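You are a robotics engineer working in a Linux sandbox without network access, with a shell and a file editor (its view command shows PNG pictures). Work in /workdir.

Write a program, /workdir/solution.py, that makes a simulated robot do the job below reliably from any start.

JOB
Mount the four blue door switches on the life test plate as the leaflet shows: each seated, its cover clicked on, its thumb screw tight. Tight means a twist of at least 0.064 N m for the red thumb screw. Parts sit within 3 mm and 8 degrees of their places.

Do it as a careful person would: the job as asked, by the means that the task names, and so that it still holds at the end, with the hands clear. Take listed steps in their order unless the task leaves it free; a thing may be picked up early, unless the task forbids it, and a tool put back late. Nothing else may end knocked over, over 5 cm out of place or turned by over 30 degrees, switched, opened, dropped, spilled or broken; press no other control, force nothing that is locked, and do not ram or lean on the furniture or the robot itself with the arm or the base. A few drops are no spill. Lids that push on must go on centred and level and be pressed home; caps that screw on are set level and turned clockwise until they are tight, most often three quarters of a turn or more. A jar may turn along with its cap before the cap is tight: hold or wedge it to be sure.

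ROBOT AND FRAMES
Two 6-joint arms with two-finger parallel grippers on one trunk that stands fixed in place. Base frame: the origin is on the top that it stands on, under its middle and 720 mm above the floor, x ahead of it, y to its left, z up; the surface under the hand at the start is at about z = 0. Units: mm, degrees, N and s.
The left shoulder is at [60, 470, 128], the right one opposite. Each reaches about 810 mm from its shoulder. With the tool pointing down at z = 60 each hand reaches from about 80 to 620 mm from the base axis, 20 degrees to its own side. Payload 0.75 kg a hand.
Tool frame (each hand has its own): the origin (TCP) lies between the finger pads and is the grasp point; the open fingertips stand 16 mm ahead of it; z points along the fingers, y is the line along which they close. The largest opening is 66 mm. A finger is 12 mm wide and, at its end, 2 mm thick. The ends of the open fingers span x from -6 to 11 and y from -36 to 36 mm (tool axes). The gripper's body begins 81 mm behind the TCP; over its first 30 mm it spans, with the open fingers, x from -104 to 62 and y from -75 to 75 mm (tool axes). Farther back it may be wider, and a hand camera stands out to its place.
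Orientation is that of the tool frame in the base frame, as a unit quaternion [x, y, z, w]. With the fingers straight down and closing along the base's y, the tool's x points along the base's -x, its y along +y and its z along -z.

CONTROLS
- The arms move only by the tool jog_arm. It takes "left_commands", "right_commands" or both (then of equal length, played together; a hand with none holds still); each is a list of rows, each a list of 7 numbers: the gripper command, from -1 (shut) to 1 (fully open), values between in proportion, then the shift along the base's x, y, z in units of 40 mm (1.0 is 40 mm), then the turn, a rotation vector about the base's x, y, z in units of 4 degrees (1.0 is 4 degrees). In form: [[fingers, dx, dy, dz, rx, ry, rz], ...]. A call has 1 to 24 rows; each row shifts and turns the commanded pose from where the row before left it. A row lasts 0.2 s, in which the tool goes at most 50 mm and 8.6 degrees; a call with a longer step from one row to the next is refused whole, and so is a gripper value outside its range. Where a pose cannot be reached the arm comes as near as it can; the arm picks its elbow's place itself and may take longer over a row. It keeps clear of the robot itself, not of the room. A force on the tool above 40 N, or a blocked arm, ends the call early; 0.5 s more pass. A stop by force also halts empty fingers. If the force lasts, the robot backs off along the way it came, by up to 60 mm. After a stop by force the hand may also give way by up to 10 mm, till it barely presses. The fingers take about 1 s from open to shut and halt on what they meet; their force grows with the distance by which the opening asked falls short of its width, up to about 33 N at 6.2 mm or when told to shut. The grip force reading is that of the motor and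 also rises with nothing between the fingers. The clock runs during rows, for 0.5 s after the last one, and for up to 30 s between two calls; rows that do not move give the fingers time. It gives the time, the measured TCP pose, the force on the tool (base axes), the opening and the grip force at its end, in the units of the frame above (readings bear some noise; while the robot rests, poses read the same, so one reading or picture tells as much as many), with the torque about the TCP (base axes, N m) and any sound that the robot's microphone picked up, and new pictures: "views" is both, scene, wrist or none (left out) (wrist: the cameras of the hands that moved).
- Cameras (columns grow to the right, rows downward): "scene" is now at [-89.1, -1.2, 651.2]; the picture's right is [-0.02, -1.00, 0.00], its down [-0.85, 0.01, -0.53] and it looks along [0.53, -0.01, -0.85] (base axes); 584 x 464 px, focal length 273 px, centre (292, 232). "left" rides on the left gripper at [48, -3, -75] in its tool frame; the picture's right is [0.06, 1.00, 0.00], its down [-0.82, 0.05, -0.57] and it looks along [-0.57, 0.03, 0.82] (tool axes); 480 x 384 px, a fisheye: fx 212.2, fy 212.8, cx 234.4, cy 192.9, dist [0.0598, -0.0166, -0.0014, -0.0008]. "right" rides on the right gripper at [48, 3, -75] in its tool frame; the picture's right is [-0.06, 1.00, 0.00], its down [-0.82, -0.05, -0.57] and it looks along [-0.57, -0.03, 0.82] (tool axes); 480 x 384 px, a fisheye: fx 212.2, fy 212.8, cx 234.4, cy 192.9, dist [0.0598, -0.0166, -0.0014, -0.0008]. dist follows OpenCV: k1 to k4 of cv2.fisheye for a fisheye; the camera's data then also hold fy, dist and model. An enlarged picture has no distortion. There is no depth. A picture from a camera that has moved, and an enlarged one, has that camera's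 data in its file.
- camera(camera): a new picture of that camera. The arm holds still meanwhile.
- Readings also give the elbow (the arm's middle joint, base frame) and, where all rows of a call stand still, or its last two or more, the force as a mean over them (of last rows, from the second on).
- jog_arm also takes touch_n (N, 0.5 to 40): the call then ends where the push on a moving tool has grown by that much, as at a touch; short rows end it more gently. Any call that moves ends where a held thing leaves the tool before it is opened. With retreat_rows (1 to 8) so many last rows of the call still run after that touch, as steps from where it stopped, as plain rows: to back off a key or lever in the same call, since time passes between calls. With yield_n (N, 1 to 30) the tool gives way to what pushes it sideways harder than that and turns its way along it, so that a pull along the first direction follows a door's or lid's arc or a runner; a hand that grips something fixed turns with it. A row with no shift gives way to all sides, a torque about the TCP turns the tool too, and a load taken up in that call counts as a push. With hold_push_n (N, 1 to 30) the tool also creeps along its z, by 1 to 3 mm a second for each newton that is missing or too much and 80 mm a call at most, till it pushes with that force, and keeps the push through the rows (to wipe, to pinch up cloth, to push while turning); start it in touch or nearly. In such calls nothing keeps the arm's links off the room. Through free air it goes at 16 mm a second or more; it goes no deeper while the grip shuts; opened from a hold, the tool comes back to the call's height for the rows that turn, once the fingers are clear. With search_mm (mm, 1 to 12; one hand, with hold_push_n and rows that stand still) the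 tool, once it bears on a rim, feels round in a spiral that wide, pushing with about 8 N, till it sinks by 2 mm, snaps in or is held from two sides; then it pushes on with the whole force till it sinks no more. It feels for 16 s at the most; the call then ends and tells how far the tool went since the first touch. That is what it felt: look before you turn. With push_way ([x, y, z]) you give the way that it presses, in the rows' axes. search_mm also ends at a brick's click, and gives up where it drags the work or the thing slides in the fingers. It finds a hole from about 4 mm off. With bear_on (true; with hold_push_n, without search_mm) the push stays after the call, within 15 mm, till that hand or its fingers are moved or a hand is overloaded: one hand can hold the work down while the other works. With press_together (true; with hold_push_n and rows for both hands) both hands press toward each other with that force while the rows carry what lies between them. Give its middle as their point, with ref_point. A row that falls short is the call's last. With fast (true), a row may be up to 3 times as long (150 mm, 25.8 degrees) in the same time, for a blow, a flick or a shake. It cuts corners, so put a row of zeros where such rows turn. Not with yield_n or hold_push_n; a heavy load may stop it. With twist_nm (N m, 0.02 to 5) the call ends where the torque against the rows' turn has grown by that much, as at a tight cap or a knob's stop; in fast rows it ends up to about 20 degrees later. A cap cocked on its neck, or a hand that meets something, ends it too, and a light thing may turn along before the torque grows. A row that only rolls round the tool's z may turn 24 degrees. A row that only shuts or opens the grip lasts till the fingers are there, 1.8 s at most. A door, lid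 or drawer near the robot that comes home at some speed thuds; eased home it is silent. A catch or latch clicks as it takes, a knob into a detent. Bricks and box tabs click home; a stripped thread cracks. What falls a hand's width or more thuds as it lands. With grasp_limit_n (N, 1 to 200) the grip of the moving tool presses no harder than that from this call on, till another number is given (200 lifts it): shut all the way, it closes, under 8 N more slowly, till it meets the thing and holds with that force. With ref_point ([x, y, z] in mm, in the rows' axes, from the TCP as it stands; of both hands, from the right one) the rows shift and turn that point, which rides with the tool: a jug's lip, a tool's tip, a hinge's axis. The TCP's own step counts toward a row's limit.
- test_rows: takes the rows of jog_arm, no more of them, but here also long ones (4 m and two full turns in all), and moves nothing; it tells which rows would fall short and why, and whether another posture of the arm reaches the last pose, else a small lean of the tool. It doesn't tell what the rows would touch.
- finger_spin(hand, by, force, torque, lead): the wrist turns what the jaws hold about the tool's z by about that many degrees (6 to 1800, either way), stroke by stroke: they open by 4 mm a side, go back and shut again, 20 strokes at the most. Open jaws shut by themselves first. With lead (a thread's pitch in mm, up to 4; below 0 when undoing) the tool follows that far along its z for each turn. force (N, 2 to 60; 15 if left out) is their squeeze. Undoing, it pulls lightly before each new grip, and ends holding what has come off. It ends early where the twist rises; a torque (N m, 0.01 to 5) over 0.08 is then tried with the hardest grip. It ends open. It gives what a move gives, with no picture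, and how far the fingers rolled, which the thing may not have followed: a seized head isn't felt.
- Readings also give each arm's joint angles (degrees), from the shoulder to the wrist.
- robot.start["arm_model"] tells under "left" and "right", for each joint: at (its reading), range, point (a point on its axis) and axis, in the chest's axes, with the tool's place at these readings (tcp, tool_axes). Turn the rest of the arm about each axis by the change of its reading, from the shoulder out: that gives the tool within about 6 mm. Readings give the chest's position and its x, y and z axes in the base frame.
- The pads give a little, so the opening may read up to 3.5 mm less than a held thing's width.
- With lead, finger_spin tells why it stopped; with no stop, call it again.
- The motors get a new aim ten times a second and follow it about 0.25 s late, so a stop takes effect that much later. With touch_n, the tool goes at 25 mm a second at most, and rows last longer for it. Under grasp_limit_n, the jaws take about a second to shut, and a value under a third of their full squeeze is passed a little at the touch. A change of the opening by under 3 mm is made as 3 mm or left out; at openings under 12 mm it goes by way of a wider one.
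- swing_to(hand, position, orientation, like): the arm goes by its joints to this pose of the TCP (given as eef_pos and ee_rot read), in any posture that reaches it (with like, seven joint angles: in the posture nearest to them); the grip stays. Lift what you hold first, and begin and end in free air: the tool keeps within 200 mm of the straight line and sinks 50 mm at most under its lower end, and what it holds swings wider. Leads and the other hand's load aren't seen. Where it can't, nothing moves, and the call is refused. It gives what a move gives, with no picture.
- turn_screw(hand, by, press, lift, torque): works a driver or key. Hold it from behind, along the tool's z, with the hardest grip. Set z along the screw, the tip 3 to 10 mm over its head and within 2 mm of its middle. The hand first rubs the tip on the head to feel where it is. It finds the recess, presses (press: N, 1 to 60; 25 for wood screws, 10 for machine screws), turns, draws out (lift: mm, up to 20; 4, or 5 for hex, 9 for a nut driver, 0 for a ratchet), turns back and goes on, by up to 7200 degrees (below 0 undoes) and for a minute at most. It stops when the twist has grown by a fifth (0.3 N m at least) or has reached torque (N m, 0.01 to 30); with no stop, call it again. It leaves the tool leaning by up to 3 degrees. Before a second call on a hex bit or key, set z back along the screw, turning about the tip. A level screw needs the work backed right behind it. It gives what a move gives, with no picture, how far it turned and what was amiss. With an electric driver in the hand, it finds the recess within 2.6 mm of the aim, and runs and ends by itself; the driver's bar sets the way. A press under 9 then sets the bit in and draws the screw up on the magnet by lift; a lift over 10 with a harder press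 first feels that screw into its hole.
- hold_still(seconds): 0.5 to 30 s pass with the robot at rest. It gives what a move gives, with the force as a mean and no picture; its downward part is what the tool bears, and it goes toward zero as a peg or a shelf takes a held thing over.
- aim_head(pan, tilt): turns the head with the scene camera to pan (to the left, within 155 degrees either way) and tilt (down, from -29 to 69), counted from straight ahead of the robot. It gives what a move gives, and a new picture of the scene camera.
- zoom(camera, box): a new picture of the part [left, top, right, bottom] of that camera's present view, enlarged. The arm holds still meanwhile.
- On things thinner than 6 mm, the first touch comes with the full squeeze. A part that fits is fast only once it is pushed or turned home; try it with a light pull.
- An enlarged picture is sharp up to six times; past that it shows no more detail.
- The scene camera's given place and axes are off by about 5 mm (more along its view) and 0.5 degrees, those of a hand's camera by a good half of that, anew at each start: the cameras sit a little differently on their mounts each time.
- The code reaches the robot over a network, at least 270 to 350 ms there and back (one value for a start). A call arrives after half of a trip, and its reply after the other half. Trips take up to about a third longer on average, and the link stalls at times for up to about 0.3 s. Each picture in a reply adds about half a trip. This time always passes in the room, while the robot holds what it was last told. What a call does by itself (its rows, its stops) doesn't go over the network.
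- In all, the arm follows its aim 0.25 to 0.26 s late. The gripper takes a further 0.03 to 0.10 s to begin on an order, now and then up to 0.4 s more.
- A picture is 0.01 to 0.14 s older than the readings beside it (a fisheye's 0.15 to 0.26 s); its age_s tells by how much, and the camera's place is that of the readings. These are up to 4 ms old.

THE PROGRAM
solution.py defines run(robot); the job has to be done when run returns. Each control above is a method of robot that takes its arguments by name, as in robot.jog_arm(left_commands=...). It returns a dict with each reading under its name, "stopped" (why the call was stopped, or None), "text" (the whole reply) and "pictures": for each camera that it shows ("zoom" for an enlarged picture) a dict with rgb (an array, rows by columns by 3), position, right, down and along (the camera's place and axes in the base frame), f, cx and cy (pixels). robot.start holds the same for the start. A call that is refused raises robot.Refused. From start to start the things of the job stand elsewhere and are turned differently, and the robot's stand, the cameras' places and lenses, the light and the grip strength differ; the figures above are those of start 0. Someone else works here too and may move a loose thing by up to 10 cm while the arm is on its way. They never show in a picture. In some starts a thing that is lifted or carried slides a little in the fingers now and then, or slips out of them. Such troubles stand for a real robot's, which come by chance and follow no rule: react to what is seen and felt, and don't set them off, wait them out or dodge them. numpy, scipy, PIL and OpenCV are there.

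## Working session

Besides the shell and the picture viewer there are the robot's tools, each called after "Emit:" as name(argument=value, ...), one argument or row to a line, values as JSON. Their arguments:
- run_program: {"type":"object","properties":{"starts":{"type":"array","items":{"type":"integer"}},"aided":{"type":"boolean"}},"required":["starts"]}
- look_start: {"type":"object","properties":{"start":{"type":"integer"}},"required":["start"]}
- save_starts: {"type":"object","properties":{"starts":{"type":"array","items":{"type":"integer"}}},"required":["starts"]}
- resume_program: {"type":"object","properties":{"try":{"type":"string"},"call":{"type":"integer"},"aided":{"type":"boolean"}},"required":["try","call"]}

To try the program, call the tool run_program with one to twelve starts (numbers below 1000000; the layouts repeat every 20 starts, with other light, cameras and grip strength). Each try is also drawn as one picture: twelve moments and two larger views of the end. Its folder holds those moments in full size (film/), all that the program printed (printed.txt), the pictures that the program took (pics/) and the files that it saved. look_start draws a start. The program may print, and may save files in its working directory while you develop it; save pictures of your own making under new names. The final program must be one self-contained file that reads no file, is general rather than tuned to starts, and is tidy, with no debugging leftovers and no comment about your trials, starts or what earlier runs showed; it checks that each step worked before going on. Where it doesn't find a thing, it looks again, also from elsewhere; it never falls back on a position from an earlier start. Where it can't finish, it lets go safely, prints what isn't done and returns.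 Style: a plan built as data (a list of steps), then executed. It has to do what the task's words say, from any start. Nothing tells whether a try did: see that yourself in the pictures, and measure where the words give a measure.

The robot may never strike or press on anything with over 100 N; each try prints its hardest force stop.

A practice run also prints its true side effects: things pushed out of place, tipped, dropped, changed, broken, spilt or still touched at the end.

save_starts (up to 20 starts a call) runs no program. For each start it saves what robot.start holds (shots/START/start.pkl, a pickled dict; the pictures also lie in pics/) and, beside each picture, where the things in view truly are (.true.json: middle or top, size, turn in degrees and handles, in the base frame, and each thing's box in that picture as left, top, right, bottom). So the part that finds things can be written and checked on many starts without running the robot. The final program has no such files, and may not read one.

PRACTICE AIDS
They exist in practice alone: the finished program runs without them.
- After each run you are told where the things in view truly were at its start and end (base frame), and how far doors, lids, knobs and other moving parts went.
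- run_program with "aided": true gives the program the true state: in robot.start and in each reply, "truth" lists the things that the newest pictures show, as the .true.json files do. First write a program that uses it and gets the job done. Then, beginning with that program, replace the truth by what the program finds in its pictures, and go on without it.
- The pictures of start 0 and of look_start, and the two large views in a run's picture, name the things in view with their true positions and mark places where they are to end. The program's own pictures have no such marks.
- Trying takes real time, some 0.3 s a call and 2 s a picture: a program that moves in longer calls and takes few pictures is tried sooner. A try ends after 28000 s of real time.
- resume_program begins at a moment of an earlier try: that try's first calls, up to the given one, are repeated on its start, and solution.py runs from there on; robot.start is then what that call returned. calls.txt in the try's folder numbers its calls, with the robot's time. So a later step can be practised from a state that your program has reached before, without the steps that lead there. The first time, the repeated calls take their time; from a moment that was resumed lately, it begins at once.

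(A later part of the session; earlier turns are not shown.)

```bash
cd /workdir && cat src/f_survey.py src/g_plan.py
```

```text
# ---------------------------------------------------------------- finding things on the bench

BENCH = box(-10, 560, -340, 480, 0, 40)     # where the things of the job may lie
LOOKOUTS = at_height(np.array(list(itertools.product((130, 350), (-230, -10, 210, 400)))), 0)    # where a hand looks for them
LEVEL = (30, 30, 0.05, 0.05, 0.05, 20)      # how freely a thing that stands on the bench is fitted
LYING = (30, 30, 2, 8, 8, 20)               # and one that may lean on something


def sharp_picture(robot, whole, focal=1200.0):
    """One sharp picture of the bench, put together from enlarged ones that are exposed alike."""
    corners = np.clip(whole.project(BENCH), 0, whole.size - 1).round()
    low, high = corners.min(0), corners.max(0)
    factor = focal / whole.f
    tile = (whole.size / factor).astype(int)
    counts = np.ceil((high - low) / (tile - 2)).astype(int)
    centre = (whole.centre - low) * factor
    canvas = np.zeros((*((high - low - 2) * factor).astype(int)[::-1], 3), np.uint8)
    for corner in itertools.product(*(np.linspace(a, b - size, n) for a, b, size, n in zip(low, high, tile, counts))):
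        left, top = np.clip(np.round(corner), 0, whole.size - tile).astype(int).tolist()
        right, bottom = left + int(tile[0]), top + int(tile[1])
        part = Picture.of(robot.zoom(camera="scene", box=[left, top, right, bottom])["pictures"]["zoom"])
        small = cv2.resize(part.rgb, (right - left, bottom - top), interpolation=cv2.INTER_AREA)
        gain = np.median((whole.rgb[top:bottom, left:right] + 1.0) / (small + 1.0), axis=(0, 1)).astype(np.float32)
        warp = np.c_[np.eye(2) * focal / part.f, centre - part.centre * focal / part.f]
        cv2.warpAffine(np.clip(part.rgb * gain, 0, 255).astype(np.uint8), warp, canvas.shape[1::-1], canvas,
                       borderMode=cv2.BORDER_TRANSPARENT)
    return Picture(canvas, focal, centre, part.frame)


def best(fits):
    return max(fits, key=lambda found: found.quality)


def locate(picture, body, guesses, radius, sigma=LEVEL, keep=3, screens=()):
    """The best fit of a body that lies within radius of one of the guessed poses, at about that pose's height."""
    view = picture.around(np.vstack([apply(guess, body.bounds) for guess in guesses]), radius + 8)
    fits = [fit(view, body, slid_level(view, body, guess, pixels), sigma=sigma, screens=screens)
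            for _, pixels, guess in search(view, body, guesses, radius, screens, keep)]
    return best([Fit(guesses[0]), *fits])


def spots(picture, likeness, z, size, least):
    """Places at height z around which the picture is most like something, the likeliest first."""
    scale = picture.scale(picture.on_level(picture.size / 2, z))
    density = cv2.GaussianBlur(likeness.astype(np.float32), (0, 0), size / 4 * scale)
    places = []
    peaks = np.argwhere((density == cv2.dilate(density, np.ones((9, 9)))) & (density > least))
    for v, u in sorted(peaks, key=lambda peak: -density[tuple(peak)]):
        place = picture.on_level((u, v), z)
        if (BENCH[0, :2] - 60 < place[:2]).all() and (place[:2] < BENCH[-1, :2] + 60).all():
            if all(norm(place - other) > 20 for other in places):
                places.append(place)
    return places


def find_plate(picture):
    """The plate shows as four green sockets in a row."""
    small = picture.halved()
    greens = spots(small, small.stuff[GREEN], 22, 36, 0.25)[:16]
    fits = [Fit(np.eye(4))]
    for a, b in itertools.permutations(greens, 2):
        inner = [min(norm(a + (b - a) * share - other) for other in greens) for share in (1 / 3, 2 / 3)]
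        if abs(norm(a - b) - np.ptp(list(STATIONS.values()))) < 16 and max(inner) < 14:
            guess = shift(*(a + b)[:2] / 2) @ turn(z=np.degrees(np.arctan2(*(a - b)[1::-1])) - 90) @ shift(x=-2)
            fits.append(locate(picture, PLATE, [guess @ turn(z=yaw) for yaw in (-3, 0, 3)], 14, (30, 30, 8, 0.3, 0.3, 20), keep=1))
    return best(fits)


def find_leaflets(picture, plate):
    """The leaflets stand in a row behind the plate."""
    leaflets = []
    fits = [locate(picture, LEAFLET, [plate @ shift(210, y) @ turn(z=yaw) for yaw in range(-12, 13, 3)], 110, (30, 30, 3, 0.5, 1, 20), keep=2)
            for y in range(-640, 300, 160)]
    for found in sorted(fits, key=lambda found: -found.quality):
        if found.quality > 0.35 and all(gap(found.frame, other)[0] > 300 for _, other in leaflets):
            leaflets.append((LEAFLET, found.frame))
    return leaflets


def find_blocks(picture, known):
    """The black blocks on the bench: the screw holder, the switch carrier and trays of other jobs."""
    small = picture.halved()
    dark = (small.shade < 0.55) & (small.stuff[BLUE] < 0.5) & (small.stuff[GREEN] < 0.5) & (small.stuff[RED] < 0.5) & ~small.covered(known)
    dark = cv2.morphologyEx(dark.astype(np.uint8), cv2.MORPH_OPEN, np.ones((5, 5)))
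    blocks = []
    for contour in cv2.findContours(dark, cv2.RETR_EXTERNAL, cv2.CHAIN_APPROX_SIMPLE)[0]:
        outline = np.array([small.on_level(pixel, 12)[:2] for pixel in contour[:, 0]], np.float32)
        middle, (width, length), yaw = cv2.minAreaRect(outline)
        if width > length:
            width, length, yaw = length, width, yaw + 90
        if width < 18 or length < 70 or not small.holds(contour[:, 0]).all():
            continue
        guess = shift(*middle) @ turn(z=yaw)
        found, body = max(((locate(picture, body, [guess @ turn(z=a) for a in (-4, 0, 4)], 16, keep=1), body) for body in (HOLDER, CARRIER)),
                          key=lambda item: item[0].quality)
        tray = Body([(box(-width / 2, width / 2, -length / 2, length / 2, 0, 30), DARK)])
        blocks.append((body, found.frame) if found.quality > 0.55 else (tray, guess))
    return blocks


def identify(picture, kind, place, screens, rare):
    """The best fit of a part that lies about at a place, in one of its usual or of its rare ways to rest."""
    fits = [Fit(shift(*place))]
    for lean, rarity in kind.leans.items():
        if (rarity > 0) == rare:
            found = locate(picture, kind.body, shift(*place[:2]) @ kind.resting(lean), 20, LYING, 2, screens)
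            fits.append(Fit(found.frame, found.quality - rarity))
    return best(fits)


def at_rest(picture, kind, found, screens):
    """The fit with the part resting squarely on the bench, unless the picture speaks against that."""
    frame = kind.alike(found.frame)[0]
    middle = apply(frame, kind.body.middle)
    up = max((frame[:3, :3] @ rot(lean)[2] for lean in kind.leans), key=lambda up: up[2])
    frame = turned_about(frame, least_turn(up, UP), middle)
    frame = shift(*picture.on_level(picture.project(middle), middle[2] - kind.lowest(frame)) - middle) @ frame
    rested = fit(picture, kind.body, frame, 1.5, (30, 30, 0.8, 0.4, 0.4, 20), screens)
    return rested if rested.quality > found.quality - 0.06 else found


def find_parts(picture, kind, count, known, expected, vacant):
    """Up to count loose parts of a kind among the known things; the expected poses are tried first."""
    sure, least = (0.62, 0.5) if kind.colour == GREY else (0.6, 0.3)
    small = picture.halved()
    shown = small.stuff[kind.colour] * ~small.covered([thing for thing in known if thing[0] is not PLATE])
    if kind.colour == GREY:
        shown *= (0.42 < small.shade) & (small.shade < 0.9)
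    places = spots(small, shown, kind.body.middle[2], 22, 0.45 if kind.colour == GREY else 0.2)[:count + 12]
    fits = [locate(picture, kind.body, [frame], 5, LYING, 1, near(known, frame[:3, 3], 60)) for frame in expected]

    def chosen(threshold):
        parts = []
        for found in sorted(fits, key=lambda found: -found.quality):
            part = Part(kind, found.frame)
            doubted = any(norm(part.middle - place) < 12 for place in vacant)
            if found.quality > (sure if doubted else threshold) and all(norm(part.middle - other.middle) > 17 for other in parts):
                parts.append(part)
        return parts[:count]

    for rare, place in itertools.product((False, True), places):
        parts = chosen(sure)
        if len(parts) < count and all(norm(part.middle - place) > 24 for part in parts):
            fits.append(identify(picture, kind, place, near(known, place, 50), rare))
    return chosen(least)


class Bench:
    """What stands where, as far as the cameras have shown."""

    def __init__(self, robot):
        self.robot, self.plate, self.correction = robot, None, np.eye(4)
        self.fixtures, self.loose, self.mounted = [], [], {}
        self.vacant = []    # places at which a close look has shown no part

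    def things(self, without=None):
        parts = [part for part in [*self.mounted.values(), *self.loose] if part is not without]
        return self.fixtures + [(part.kind.body, part.frame) for part in parts]

    def home(self, kind, station):
        return self.plate @ shift(y=STATIONS[station]) @ kind.home

    def missing(self, kind):
        return len(STATIONS) - sum(part.kind is kind for part in [*self.mounted.values(), *self.loose])

    def pictures(self):
        whole = Picture.of(self.robot.camera(camera="scene")["pictures"]["scene"])
        sharp = sharp_picture(self.robot, whole)
        whole.frame = sharp.frame = self.correction @ sharp.frame
        return whole, sharp

    def find_plate(self):
        """Find the plate, and from now on take the scene camera's place from it."""
        found = find_plate(self.pictures()[1])
        if found.quality < 0.45:
            raise Trouble("the plate is not in view")
        self.plate = shift(*found.frame[:2, 3]) @ turn(z=rotvec(found.frame)[2])
        self.correction = shift(z=-found.frame[2, 3]) @ self.correction

    def survey(self):
        """Look where the fixtures and the loose parts are now."""
        whole, sharp = self.pictures()
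        self.fixtures = [(PLATE, self.plate), (POLE, shift()), (ARM_BASE, shift(60, 470)), (ARM_BASE, shift(60, -470))]
        self.fixtures += find_leaflets(whole, self.plate)
        before, self.loose = self.loose, []
        self.fixtures += find_blocks(sharp, self.things())
        self.add_parts(sharp, before)

    def add_parts(self, picture, expected=(), screens=()):
        """Seek the missing parts in a picture."""
        for kind in (SWITCH, SCREW, COVER):
            if self.missing(kind):
                frames = [part.frame for part in expected if part.kind is kind]
                self.loose += find_parts(picture, kind, self.missing(kind), [*self.things(), *screens], frames, self.vacant)


# ---------------------------------------------------------------- planning grasps and routes

JOINT_LOW = np.array([-30, -60, 29, -125, 14, -166])    # the range that plans keep to
JOINT_HIGH = np.array([75.5, 66, 160, 125, 120, 166])
JOINT_ZONE = np.array([3, 10, 20, 20, 15, 15])          # how near to its ends a posture gets awkward
HOVER = 45          # how far back from a part the hand looks at it
LIFT = 36           # how far a part is lifted before it travels
AT_HAND = (20, 14)  # how far a grasp may be from the one that the hand hovers over, mm and degrees
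WIDE, NARROW, RELEASE = 17, 10, 11  # how much wider than a part the fingers open to take it, in tight places, and to let go
MOST_TILT = 52      # of a hand that picks or sets down
MOST_SLOPE = 0.55   # of the line along which its fingers close
TIP = np.array([2.5, 0, 16])    # between the fingertips, in the tool frame
PALM = Body([(box(-20, 20, -76, 76, -102, -76), DARK), (box(18, 63, -13, 13, -96, -73), DARK),
             (box(-108, -72, -30, 30, -140, -98), DARK), (box(-72, -36, -30, 30, -140, -110), DARK),
             (box(-36, 30, -34, 34, -235, -88), DARK)], spacing=14)
FLOOR = Body([(box(-500, 1000, -1000, 1000, -100, 0), ANY)], spacing=500)


@cache
def hand_points(opening):
    """Points on the hand, in the tool frame, and how far each has to keep from things."""
    finger = np.vstack([box(-1.7, 8.4, 0, 1.6, 16, 16), box(-16, 16, 4, 20.5, -24, -24), box(-25, 25, 6, 25, -50, -50)])
    points = Body([(finger[::2] + [0, opening / 2, 0], DARK)], spacing=4).points
    points = np.vstack([points, points * [1, -1, 1], PALM.points])
    return points, np.minimum(0.8 + 0.1 * (TIP[2] - points[:, 2]), 12)


def clearance(arm, joints, opening, things, load=()):
    """How much room an arm and the points of its load have to spare among the things, up to 25 mm."""
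    _, elbow, wrist, tool = (arm.base @ frame for frame in arm.linkage.links(joints + arm.offsets))
    points, margins = hand_points(round(opening))
    points = np.vstack([apply(tool, np.vstack([points, *load])), np.linspace(elbow[:3, 3], wrist[:3, 3], 7)])
    margins = np.r_[margins, np.full(len(points) - len(margins) - 7, 2), np.full(7, 45)]
    spare = np.min([body.distance(apply(inv(frame), points), 70) for body, frame in things], axis=0) - margins
    return min(25, np.maximum(spare, spare / (1 + margins / 10)).min())


def tilt(tools):
    return np.degrees(np.arccos(np.clip(-tools[..., 2, 2], -1, 1)))


def level_enough(tools):
    return (tilt(tools) < MOST_TILT) & (np.abs(tools[..., 2, 1]) < MOST_SLOPE)


def effort(arm, tools):
    """How awkward tool poses are to reach, to lift from and to draw back from; endless where it can't be done."""
    joints = arm.solve(np.stack([tools, shift(z=LIFT) @ tools, tools @ shift(z=-0.75 * HOVER)]))
    room = (np.minimum(joints - JOINT_LOW, JOINT_HIGH - joints) / JOINT_ZONE).min(0)
    lowest = (tools[..., 2, :3] @ PALM.corners.T).min(-1) + tools[..., 2, 3]
    possible = (room > 0).all(-1) & (lowest > 11) & (np.ptp(joints, axis=0).max(-1) < 30)
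    return np.where(possible, 3 * (np.maximum(1 - room, 0) ** 2).sum(-1) + (tilt(tools) / 25) ** 2 + (np.maximum(22 - lowest, 0) / 8) ** 2, np.inf)


def crowding(arm, tools, opening, things):
    """What it costs that the hand comes so near to things in these poses."""
    spare = 4
    for joints in arm.solve(np.array(tools)):
        spare = min(spare, clearance(arm, joints, opening, things))
        if spare < -3:
            return np.inf
    return ((4 - spare) / 2) ** 2


def route(arm, goal, things, load=()):
    """Postures by which an arm gets to a goal posture with room to spare: it rises and draws back as far as it has to."""
    things = [*things, (FLOOR, np.eye(4))]

    def spare(joints):
        return clearance(arm, joints, arm.opening if arm.holding else max(arm.opening, 33 * (arm.grip + 1)), things, load)

    def shortfall(postures):
        ends = [(spare(end), arm.tool(end)) for end in (arm.read, goal)]
        worst = 0
        for start, end in zip([arm.read, *postures], postures):
            for joints in arm.between(start, end, 22, 10):
                wanted = min(22, *(room + 0.3 * gap(tool, arm.tool(joints))[0] for room, tool in ends))
                worst = max(worst, wanted - 3 - spare(joints))
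        return worst

    options = []
    for rise, draw in ((0, 0), (5, 0), (10, 0), (8, 8), (17, 0), (17, 12), (26, 20), (36, 34)):
        raised = [np.clip(end + [0, -rise, draw, 0, 0, 0], np.minimum(end, JOINT_LOW), np.maximum(end, JOINT_HIGH)) for end in (arm.read, goal)]
        postures = [*raised, goal] if rise else [goal]
        options.append((shortfall(postures), postures))
        if options[-1][0] <= 0:
            break
    return min(options, key=lambda option: option[0])[1]


@cache
def pinch_grasps(kind):
    """Tool poses in a part's frame that close on it, and the pinch that each uses."""
    grasps, pinches = [], []
    for pinch, pitch, side in itertools.product(kind.pinches, range(0, 360, 5), (1, -1)):
        way = rot(pinch.axis * pitch) @ (-X if pinch.axis is Z else -Z)
        grasps.append(pose(np.c_[np.cross(side * pinch.axis, way), side * pinch.axis, way], pinch.centre) @ shift(*Z * pinch.depth - TIP))
        pinches.append(pinch)
    return np.array(grasps), pinches


@dataclass
class Move:
    """How an arm is to take a part, and where the part is to go."""
    arm: Arm
    part: Part
    pinch: Pinch
    opening: float
    tool: np.ndarray    # the tool's pose on the part as it lies
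    grasp: np.ndarray   # the same in the part's frame
    cost: float
    goal: np.ndarray = None
    mounts: bool = False

    @property
    def hover(self):
        return self.tool @ shift(z=-HOVER)


def ways_to_take(arm, part, failures):
    """Every way in which the arm could close on the part, things around it aside."""
    grasps, pinches = pinch_grasps(part.kind)
    widths, depths, is_spare = np.array([(pinch.width, pinch.depth, pinch is not pinches[0]) for pinch in pinches]).T
    is_axial = np.array([pinch.axis is Z for pinch in pinches])
    side, blindness = part.kind.blind
    hidden = ramp(angle_between((grasps @ arm.mount)[:, :3, 3] - pinches[0].centre, side), 36, 20) ** 2 * (1 - is_spare)
    floor, moves = part.kind.lowest(part.frame), []
    for spin, frame in enumerate(part.kind.alike(part.frame)):
        tools = frame @ grasps
        slope = np.abs(tools[:, 2, 1])
        openings = np.minimum(widths + np.where(slope < 0.2, WIDE, NARROW), 66)
        lowest = tools[:, 2, :3] @ TIP + tools[:, 2, 3] - 5.4 * np.abs(tools[:, 2, 0]) - (openings / 2 + 1.6) * slope
        back = np.maximum(floor + 1.2 - lowest, 0) / np.maximum(-tools[:, 2, 2], 0.1)
        tools[:, :3, 3] -= tools[:, :3, 2] * back[:, None]
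        usable = np.flatnonzero(level_enough(tools) & (back < depths) & ~(is_axial & (spin > 0)))
        if len(usable):
            costs = effort(arm, tools[usable]) + (6 * (back / depths) ** 2 + (slope / 0.25) ** 2 + 3 * is_spare + blindness * hidden)[usable]
            moves += [Move(arm, part, pinches[k], openings[k], tools[k], inv(frame) @ tools[k], cost)
                      for k, cost in zip(usable, costs) if np.isfinite(cost)]
    if moves:
        tools = np.array([move.tool for move in moves])
        extra = sum(5 * close(tools, tool, 15, 20) for tool in failures) - 3 * close(tools, arm.pose @ shift(z=HOVER), *AT_HAND)
        for move, cost in zip(moves, extra):
            move.cost += cost
    return moves


def roomiest(moves, onward, things, count=16):
    """The best moves once room for the hand is counted; onward is the least that each will cost afterwards."""
    ranked, totals = [], onward + [move.cost for move in moves]
    for k in np.argsort(totals)[:200]:
        if not np.isfinite(totals[k]) or (len(ranked) >= count and totals[k] >= ranked[count - 1][0]):
            break
        move = moves[k]
        tools = [move.tool, move.tool @ shift(z=-18), move.hover]
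        cost, opening = crowding(move.arm, tools, move.opening, things), move.opening
        if cost > 1.5:
            narrow = move.pinch.width + NARROW
            cost, opening = min((cost, opening), (1.5 + crowding(move.arm, tools, narrow, things), narrow))
        if np.isfinite(cost):
            ranked.append((totals[k] + cost, replace(move, cost=move.cost + cost, opening=opening)))
            ranked.sort(key=lambda item: item[0])
    return [move for _, move in ranked[:count]]


def cheapest(moves, goals, price, things):
    """The move and goal that cost least; price tells what the tool's poses at the goals cost."""
    if not moves:
        return None
    tools = goals @ np.array([move.grasp for move in moves])[:, None]
    costs, checked = price(tools) + [[move.cost] for move in moves], set()
    while len(checked) < 200 and np.isfinite(costs.min()):
        row, column = pair = np.unravel_index(costs.argmin(), costs.shape)
        move = moves[row]
        if pair in checked:
            return replace(move, goal=goals[column], cost=costs[pair])
        checked.add(pair)
        costs[pair] += crowding(move.arm, [tools[pair], tools[pair] @ shift(z=-25)], move.pinch.width + RELEASE, things)
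    return None


def mounting_effort(arm, kind, tools, slack=0):
    return np.where(tilt(tools) < kind.most_tilt + slack, effort(arm, tools) + 2 * (tilt(tools) / kind.most_tilt) ** 2, np.inf)


def plan_mounting(arm, part, home, things, failures):
    """The best way for an arm to take a part straight to its home, if there is one."""
    moves = [move for move in ways_to_take(arm, part, failures) if move.pinch is part.kind.pinches[0]]
    if not moves:
        return None
    goals, price = part.kind.alike(home), partial(mounting_effort, arm, part.kind)
    onward = price(goals @ np.array([move.grasp for move in moves])[:, None]).min(1)
    move = cheapest(roomiest(moves, onward, things), goals, price, things)
    return move and replace(move, mounts=True)


def free_places(arms, part, lean, home, things):
    """Poses in which a part could be laid on the bench, and how much trouble it would still be to mount it from each."""
    kind = part.kind
    grid = at_height(np.array(list(itertools.product(range(110, 460, 25), range(-250, 380, 25)))), 5)
    room = np.min([body.distance(apply(inv(frame), grid), 75) for body, frame in things], axis=0)
    free = (room > 33) & (norm(grid - home[:3, 3], axis=1) < 260)
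    goals = np.array([shift(x, y) for x, y, _ in grid[free]])[:, None] @ kind.resting(lean, 30)
    values = 60 + 200 * kind.leans[lean] + norm(goals[..., :3, 3] - home[:3, 3], axis=-1) / 15
    grasps, pinches = pinch_grasps(kind)
    handy = level_enough(goals[0, 0] @ grasps) & (np.abs((goals[0, 0] @ grasps)[:, 2, 1]) < 0.1)
    direct = handy & (tilt(goals[0, 0] @ grasps) < MOST_TILT - 8) & [pinch is pinches[0] and k % 4 < 2 for k, pinch in enumerate(pinches)]
    righting = handy & level_enough(kind.resting(next(iter(kind.leans)))[0] @ grasps) & (kind.leans[lean] > 0)
    for arm in arms:
        onward = mounting_effort(arm, kind, kind.alike(home) @ grasps[:, None]).min(1)
        for grasp, cost in zip(grasps, np.minimum(np.where(direct, onward, np.inf), np.where(righting, 25, np.inf))):
            if np.isfinite(cost):
                values = np.minimum(values, cost + 1.5 * effort(arm, goals @ grasp))
    wanted_room = 75 if kind.leans[lean] else 55
    values += ((np.maximum(wanted_room - room, 0) / 10) ** 2 + norm(grid - part.middle, axis=1) / 150)[free, None]
    return goals.reshape(-1, 4, 4), values.ravel()


def plan_setting_down(arms, moves, home, things):
    """The best of the moves, all of one part, that lays it where it is easier to mount."""
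    part, plans = moves[0].part, []
    for lean, rarity in part.kind.leans.items():
        if rarity and any(plans):
            break
        goals, values = free_places(arms, part, lean, home, things)
        values[close(goals, part.frame, 30, 25)] = np.inf
        for arm in {move.arm for move in moves}:
            def price(tools):
                return np.where(level_enough(tools), values + effort(arm, tools) + (tools[..., 2, 1] / 0.25) ** 2, np.inf)
            own = [move for move in moves if move.arm is arm]
            tools = goals[0] @ np.array([move.grasp for move in own])
            onward = np.where(level_enough(tools), (tilt(tools) / 25) ** 2, np.inf)
            plans.append(cheapest(roomiest(own, onward, things), goals, price, things))
    return min(filter(None, plans), key=lambda move: move.cost, default=None)


def views_of(arm, frame, height, things, count):
    """Up to count tool poses from which the hand camera looks down on a place, the easiest first."""
    views = np.array([frame @ turn(z=yaw) @ DOWN @ turn(y=pitch) @ turn(x=roll) @ shift(z=-height)
                      for yaw in range(0, 360, 30) for pitch in (-20, 0, 20) for roll in (-15, 0, 15)])
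    costs = effort(arm, views)
    clear = (views[k] for k in np.argsort(costs) if np.isfinite(costs[k]) and clearance(arm, arm.solve(views[k]), 66, things) > 20)
    return list(itertools.islice(clear, count))


def plan_calibration(arm, plate, things, count):
    """Views of the plate that are as unlike in posture as can be."""
    views = [view for y in (-60, 0, 60) for view in views_of(arm, plate @ shift(10, y, 25), 90, things, 100)]
    views = sorted(views, key=partial(effort, arm))[:150]
    if not views:
        raise Trouble(f"the {arm.side} hand does not get over the plate")
    joints, chosen = arm.solve(np.array(views)) * (3, 1, 1, 1, 1, 0.4), [0]
    while len(chosen) < count:
        chosen.append(norm(joints[:, None] - joints[chosen], axis=2).min(1).argmax())
    return [views[k] for k in chosen]
```

```bash
cd /workdir && cat src/h_job.py
```

```text
# ---------------------------------------------------------------- the job

OVER = 28   # how high over its home a part is lined up
DESCENT = {SWITCH: ((-0.3, 18), (-1, 10), (-2, 4), (-2, -2)),   # the way home, as (x, z) from there
           COVER: ((0, 20), (0, 11.5), (0, 5.5), (0, 0.5)),
           SCREW: ((0, 11), (0, 4), (0, -1.5))}
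SURE = {SWITCH: 0.68, COVER: 0.7, SCREW: 0.6}       # the quality of a fit from close by that needs no second thought
PLAUSIBLE = {SWITCH: 0.35, COVER: 0.45, SCREW: 0.35}
AS_TAKEN = (1, 0.8, 0.8, 1.5, 1.2, 1.5)     # how freely a held part is fitted, in the tool frame,
SLID = (4, 0.8, 4, 5, 8, 2)                 # and one that has slid in the fingers
SLIDES = ((0, 0, 0), (8, 0, 0), (-8, 0, 0), (0, 12, 0), (0, -12, 0), (0, 25, 0), (0, -25, 0))
STROKE = 160        # the wrist turns a screw from minus to plus this angle
TWIST = 0.1         # N m at which a screw counts as tight
THREAD = 1450       # degrees from a screw that stands in its hole to a tight one
SINKING = 3.3       # and how far it sinks meanwhile


class Job:
    """The steps of the job. Each checks its result, and raises Trouble where it is not as it should be."""

    def __init__(self, robot):
        self.robot, self.bench = robot, Bench(robot)
        self.arms = {side: Arm(robot, side) for side in ("left", "right")}
        self.intended = None    # the move by which a part is about to be taken
        self.carried = None     # the move of the part that a hand holds
        self.failures = []      # tool poses at which taking a part did not work out
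        self.turned = {}        # how far each screw has been turned
        self.surveyed = None    # the kind of part for which the bench was last surveyed
        self.scene_of_trouble = BENCH_MIDDLE

    # ------------------------------------------------ moving about

    def go(self, arm, tool):
        for other in self.arms.values():
            if other is not arm:
                self.park(other)
        load = [apply(inv(self.carried.grasp), self.carried.part.kind.body.points[::6])] if self.carried else []
        arm.travel(route(arm, arm.solve(tool), self.bench.things(), load))

    def park(self, arm):
        rest = arm.linkage.solve(shift(250, arm.linkage.shoulder[1], 220) @ DOWN)
        if np.abs(arm.read - rest).max() > 3:
            arm.travel([*route(arm, np.r_[arm.read[0], rest[1:]], self.bench.things()), rest])

    def clear_hands(self):
        for arm in self.arms.values():
            self.park(arm)

    def wake(self):
        for arm in self.arms.values():
            arm.anchor()
        self.clear_hands()

    def recover(self):
        """Get both hands free and out of the way, whatever they were at."""
        self.failures += [self.intended.tool] if self.intended else []
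        self.surveyed = self.intended = None
        for arm in self.arms.values():
            arm.anchor()
            if arm.pose[2, 3] < 150:
                self.scene_of_trouble = arm.pose[:3, 3]
            if arm.holding and self.carried and self.carried.arm is arm:
                arm.glide(shift(z=OVER) @ arm.pose)
                self.lay_aside(self.carried, self.bench.plate)
            elif arm.pose[2, 3] < 100:
                self.let_go(arm)
        self.carried = None
        self.clear_hands()

    # ------------------------------------------------ looking

    def find_plate(self):
        self.robot.aim_head(pan=0, tilt=62)
        self.bench.find_plate()
        self.bench.survey()

    def survey(self, kind):
        """Find the loose parts: with the head camera and, where some of this kind are missing, with the hands'."""
        self.clear_hands()
        self.bench.survey()
        places = [apply(self.bench.plate, (10, y, 0)) for y in (-55, 55)] + list(LOOKOUTS)
        for place in sorted(places, key=lambda place: norm(place - self.scene_of_trouble)):
            arm = self.bench.missing(kind) and self.view(shift(*place), 130)
            if arm:
                self.bench.add_parts(arm.look(place + box(-120, 120, -120, 120, 0, 0)), screens=[arm.fingers])
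        self.surveyed = kind

    def view(self, frame, height):
        """Bring a hand's camera over a place; returns the arm, if one gets there."""
        views = [(arm, view) for arm in self.arms.values() for view in views_of(arm, frame, height, self.bench.things(), 1)]
        arm, view = min(views, key=lambda item: effort(*item), default=(None, None))
        if arm:
            arm.grip = 1.0
            self.go(arm, view)
        return arm

    def calibrate(self, side):
        """Learn how far an arm's readings are off, from several views of the plate."""
        arm, plate = self.arms[side], self.bench.plate
        arm.set_opening(66)
        if arm.measure_mount() < 0.4:
            raise Trouble(f"the {side} camera does not show its fingers")
        for view in plan_calibration(arm, plate, self.bench.things(), 9):
            self.go(arm, view if arm.sightings else view @ shift(z=-40))
            picture = arm.look(apply(plate, PLATE.bounds) if not arm.sightings else apply(arm.pose, box(-30, 70, -60, 60, 50, 50)))
            radius, angle = (14, 3) if arm.sightings else (40, 6)
            guesses = [plate @ turn(z=yaw) for yaw in np.arange(-angle, angle + 1, 3)]
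            found = locate(picture, PLATE, guesses, radius, (radius,) * 3 + (angle,) * 3, 2, [arm.fingers])
            found = fit(picture, PLATE, found.frame, 1.5, screens=[arm.fingers])
            if found.quality > 0.45:
                arm.calibrate(found.frame, plate)
                if len(arm.sightings) >= 5 and gap(found.frame, plate)[0] < 3:
                    return
        arm.sightings.clear()
        raise Trouble(f"the views of the {side} camera do not agree")

    def inspect(self, arm, part):
        """Find a loose part anew, from close by."""
        kind, middle = part.kind, part.middle
        picture = arm.look(middle + box(-34, 34, -34, 34, -8, 8))
        screens = [arm.fingers, *near(self.bench.things(part), middle, 60)]
        found = locate(picture, kind.body, [turned_about(part.frame, rot(UP * yaw), middle) for yaw in (-8, 0, 8)], 14, LYING, 2, screens)
        for rare in (False, True):
            if found.quality < SURE[kind] - 0.1 * rare:
                found = best([found, identify(picture, kind, middle, screens, rare)])
        if found.quality < PLAUSIBLE[kind]:
            self.bench.vacant.append(middle)
            raise Trouble(f"the {kind.name} is not where it was")
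        part.frame = at_rest(picture, kind, found, screens).frame

    def measure_grasp(self, move, picture):
        """Find how the held part sits in the fingers."""
        arm, kind = move.arm, move.part.kind
        picture, held, screens = picture.within(arm.pose), inv(move.grasp), [(make_fingers(arm.opening), np.eye(4))]
        found = fit(picture, kind.body, held, 1.5, AS_TAKEN, screens)
        for slide in SLIDES:
            if not any(slide) or found.quality < SURE[kind] - 0.1:
                slid = fit(picture, kind.body, turned_about(held, rot(slide), TIP - 6 * Z), 4, SLID, screens)
                found = best([found, Fit(slid.frame, slid.quality - 0.06)])
        if found.quality < PLAUSIBLE[kind]:
            raise Trouble(f"the {kind.name} does not show in the fingers")
        move.grasp, move.part.frame = inv(found.frame), arm.pose @ found.frame

    def sight(self, arm, station, others=()):
        """A picture of a station, and how the plate in it lies off its place; others are parts in front of it."""
        plate = self.bench.plate
        points = [apply(plate @ shift(y=STATIONS[station]), box(-30, 50, -48, 48, 12, 40))]
        picture = arm.look(np.vstack(points + [apply(part.frame, part.kind.body.bounds) for part in others]))
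        screens = [arm.fingers, *((part.kind.body, part.frame) for part in [*self.bench.mounted.values(), *others])]
        found = locate(picture, PLATE, [plate], 8, (5, 5, 5, 1, 1, 1), 1, screens)
        if found.quality < 0.3:
            raise Trouble("the plate does not show in the hand camera")
        return picture, found.frame @ inv(plate)

    def check(self, arm, station, part, sunk=0.0):
        """See that a part sits at its home, or so far below it; returns how the plate lies off its place."""
        kind = part.kind
        part.frame = home = shift(z=-sunk) @ self.bench.home(kind, station)
        self.bench.mounted.pop((kind, station), None)
        picture, offset = self.sight(arm, station, [part])
        screens = [arm.fingers, *((body, offset @ frame) for body, frame in near(self.bench.things(), part.middle, 40))]
        found = locate(picture, kind.body, [offset @ home], 6, (3, 3, 3, 5, 5, 5), 1, screens)
        part.frame = inv(offset) @ found.frame
        distance = norm(part.middle - apply(home, kind.body.middle))
        angle = angle_between(part.frame[:3, 2], UP) if kind is SCREW else gap(part.frame, home)[1]
        if found.quality < PLAUSIBLE[kind] or distance > 2.8 or angle > 7:
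            raise Trouble(f"the {kind.name} does not sit at its place")
        self.bench.mounted[kind, station] = part
        return offset

    # ------------------------------------------------ taking parts and laying them down

    def choose(self, parts, home):
        """The best move that brings one of the parts to its home, or nearer to that."""
        arms, things = self.arms.values(), self.bench.things
        moves = [plan_mounting(arm, part, home, things(part), self.failures) for part in parts for arm in arms]
        for part in parts if all(move.cost > 22 for move in filter(None, moves)) else ():
            ways = [move for arm in arms for move in ways_to_take(arm, part, self.failures)]
            moves.append(ways and plan_setting_down(arms, ways, home, things(part)))
        return min(filter(None, moves), key=lambda move: move.cost + 8 * (not move.mounts) + move.part.middle[1] / 100, default=None)

    def approach(self, kind, home):
        """Bring a hand over a part, and settle there how to take it."""
        if self.surveyed is not kind:
            self.survey(kind)
        parts = [part for part in self.bench.loose if part.kind is kind]
        move = self.choose(parts, home)
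        for _ in range(4):
            if not move:
                break
            self.intended, arm, hover = move, move.arm, move.hover
            arm.grip = move.opening / 33 - 1
            self.go(arm, hover)
            self.inspect(arm, move.part)
            move = self.choose([move.part], home) or self.choose(parts, home)
            if move and move.arm is arm and close(move.hover, hover, *AT_HAND):
                return move
        raise Trouble(f"no {kind.name} is within reach" if parts else f"no {kind.name} is in view")

    def pick_up(self, move):
        self.intended, arm, part = move, move.arm, move.part
        arm.grip = move.opening / 33 - 1
        arm.glide(move.tool @ shift(z=-28), 8)
        for back in (12, 3):
            arm.glide(move.tool @ shift(z=-back))
        arm.settle(move.tool, TIP, 1.2, 1.0, 4)
        if norm(apply(arm.pose, TIP) - apply(move.tool, TIP)) > 3.5:
            raise Trouble(f"the fingers do not get round the {part.kind.name}")
        arm.set_opening(0)
        if not -4.5 < arm.opening - move.pinch.width < 2:
            raise Trouble(f"the fingers shut to {arm.opening} mm on the {part.kind.name}")
        move.grasp, self.carried = inv(part.frame) @ move.tool, move
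        self.bench.loose.remove(part)
        arm.glide(shift(z=LIFT) @ move.tool, 8)
        self.measure_grasp(move, arm.look(apply(arm.pose @ inv(move.grasp), part.kind.body.bounds), 60))
        self.intended = None

    def let_go(self, arm):
        """Open the fingers a little and draw them back."""
        if arm.grip < -0.9:
            arm.set_opening(arm.opening + RELEASE + 1)
        self.carried = None
        arm.glide(arm.pose @ shift(z=-HOVER), 8)

    def lay_aside(self, move, home):
        """Lay the held part on the bench where it is best taken from anew, or else back where it lay."""
        arm, part = move.arm, move.part
        plan = plan_setting_down(self.arms.values(), [replace(move, tool=arm.pose, cost=0)], home, self.bench.things())
        tool = plan.goal @ move.grasp if plan else move.tool
        self.go(arm, shift(z=OVER) @ tool)
        for height in (8, 0.5):
            arm.glide(shift(z=height) @ tool)
        arm.anchor()
        part.frame = tool @ inv(move.grasp)
        self.bench.loose.append(part)
        self.let_go(arm)

    # ------------------------------------------------ mounting

    def is_mounted(self, kind, station):
        return (kind, station) in self.bench.mounted

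    def mount(self, kind, station):
        """Bring a part to its home at a station, laying it down on the way where it has to be taken otherwise."""
        home = self.bench.home(kind, station)
        for _ in range(5):
            move = self.approach(kind, home)
            self.pick_up(move)
            if move.mounts and self.put_in(move, station):
                return self.check(move.arm, station, move.part)
            self.lay_aside(move, home)
        raise Trouble(f"the {kind.name} does not go into its place")

    def fits(self, move, homes):
        """Whether the part, as it is held, can be mounted in one of these poses; the best becomes the move's goal."""
        plan = cheapest([move], homes, partial(mounting_effort, move.arm, move.part.kind, slack=6), self.bench.things())
        move.goal = plan and plan.goal
        return bool(plan)

    def put_in(self, move, station):
        """Line the held part up over its station, lower it and let go; returns whether it went in."""
        arm, part, kind = move.arm, move.part, move.part.kind
        if not self.fits(move, kind.alike(self.bench.home(kind, station))):
            return False
        self.go(arm, shift(z=OVER) @ move.goal @ move.grasp)
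        for _ in range(3):
            part.frame = arm.pose @ inv(move.grasp)
            picture, offset = self.sight(arm, station, [part])
            self.measure_grasp(move, picture)
            if not self.fits(move, move.goal[None]):
                break
            home = offset @ move.goal
            height = self.lower(move, home)
            if self.snap_on(arm, height) if kind is COVER else height < 3:
                self.turned[station] = 0
                self.let_go(arm)
                return True
            arm.glide(shift(z=OVER - self.height(move, home)) @ arm.pose)
        return False

    @staticmethod
    def height(move, home):
        return (inv(home) @ move.arm.pose @ inv(move.grasp))[2, 3]

    def lower(self, move, home):
        """Lower the held part to its home till something holds it up; returns how high over it it is then."""
        (x, z), *path = DESCENT[move.part.kind]
        move.arm.settle(home @ shift(x, 0, z) @ move.grasp, inv(move.grasp)[:3, 3], 0.7)
        for x, z in path:
            move.arm.glide(home @ shift(x, 0, z) @ move.grasp, 3)
            if self.height(move, home) > z + 4.5:
                break
        move.arm.anchor()
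        return self.height(move, home)

    @staticmethod
    def snap_on(arm, height):
        """Press the held cover on till it clicks, feeling round for the switch where it rests too high."""
        before, press, feel = arm.snaps, partial(arm.push_down, 30, 10), partial(arm.push_down, 22, 3, search_mm=3)
        for push in (press, feel, press) if height < 5 else (feel, press) if height < 8.5 else ():
            push()
            if arm.snaps > before:
                return True
        return False

    def tighten(self, station):
        """Turn a screw in, stroke by stroke, till the wrist has felt it tight twice."""
        def sunk():
            return SINKING * min(self.turned[station] / THREAD, 1)

        part = self.bench.mounted[SCREW, station]
        head = self.bench.home(SCREW, station) @ shift(z=40)
        tools = head @ np.array([turn(z=yaw) @ DOWN for yaw in range(0, 360, 30)])
        arm = min(self.arms.values(), key=lambda arm: effort(arm, tools).min())
        tool = min(tools, key=lambda tool: abs(arm.solve(tool)[5]))
        tool = tool @ turn(z=-STROKE - arm.linkage.sign * arm.solve(tool)[5]) @ shift(x=-1)
        arm.grip = 30 / 33 - 1
        self.go(arm, shift(z=OVER) @ tool)
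        tool = self.check(arm, station, part, sunk()) @ tool
        arm.glide(shift(z=16) @ tool)
        tight = 0
        while tight < 2:
            if self.turned[station] > THREAD + 1000:
                raise Trouble("the screw does not get tight")
            arm.settle(shift(z=-0.6 * sunk()) @ tool, TIP - 4 * Z)
            arm.anchor()
            arm.set_opening(0)
            if not 16 < arm.opening < 21:
                raise Trouble(f"the fingers shut to {arm.opening} mm on the screw")
            try:
                arm.roll(STROKE, 22 if self.turned[station] < THREAD - 600 and not tight else 7, twist_nm=TWIST)
                tight = 0
            except Tight:
                tight = tight + 1 if arm.rolled < 40 - STROKE else 1
            self.turned[station] += arm.rolled + STROKE
            arm.set_opening(30)
            arm.roll(-STROKE, 22)
        self.let_go(arm)
        self.check(arm, station, part, SINKING)


# ---------------------------------------------------------------- the plan

ATTEMPTS = 8


@dataclass(frozen=True)
class Step:
    name: str
    action: Callable
    arguments: tuple = ()
    holds: Callable = lambda *_: True   # whether its result still stands


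def mounting(words, kind, station):
    return Step(f"{words} at {station}", Job.mount, (kind, station), Job.is_mounted)


PLAN = [Step("draw the arms back", Job.wake),
        Step("find the plate and the parts", Job.find_plate),
        *(Step(f"calibrate the {side} arm", Job.calibrate, (side,)) for side in ("left", "right")),
        *(mounting("seat the switch", SWITCH, station) for station in STATIONS),
        *(mounting("click on the cover", COVER, station) for station in STATIONS),
        *(step for station in STATIONS for step in (mounting("put in the screw", SCREW, station),
                                                    Step(f"tighten the screw at {station}", Job.tighten, (station,)))),
        Step("clear the hands", Job.clear_hands)]


def attempt(job, name, action, *arguments):
    """Whether an action went through without trouble."""
    try:
        action(job, *arguments)
        return True
    except (Trouble, job.robot.Refused) as trouble:
        print(f"{name}: {trouble}")
        return False


def carry_out(job, done):
    """Take the first open step till none is left; after each trouble the hands are freed. Returns the steps not done."""
    troubles = Counter()
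    while pending := [step for step in PLAN if step not in done or not step.holds(job, *step.arguments)]:
        step = pending[0]
        if attempt(job, step.name, step.action, *step.arguments):
            done.add(step)
            continue
        troubles[step] += 1
        if not any(attempt(job, "free the hands", Job.recover) for _ in range(4)) or troubles[step] == ATTEMPTS:
            break
    return pending


def run(robot):
    pending = carry_out(Job(robot), set())
    print("Not done: " + "; ".join(step.name for step in pending) if pending else "All four switches are mounted.")
```

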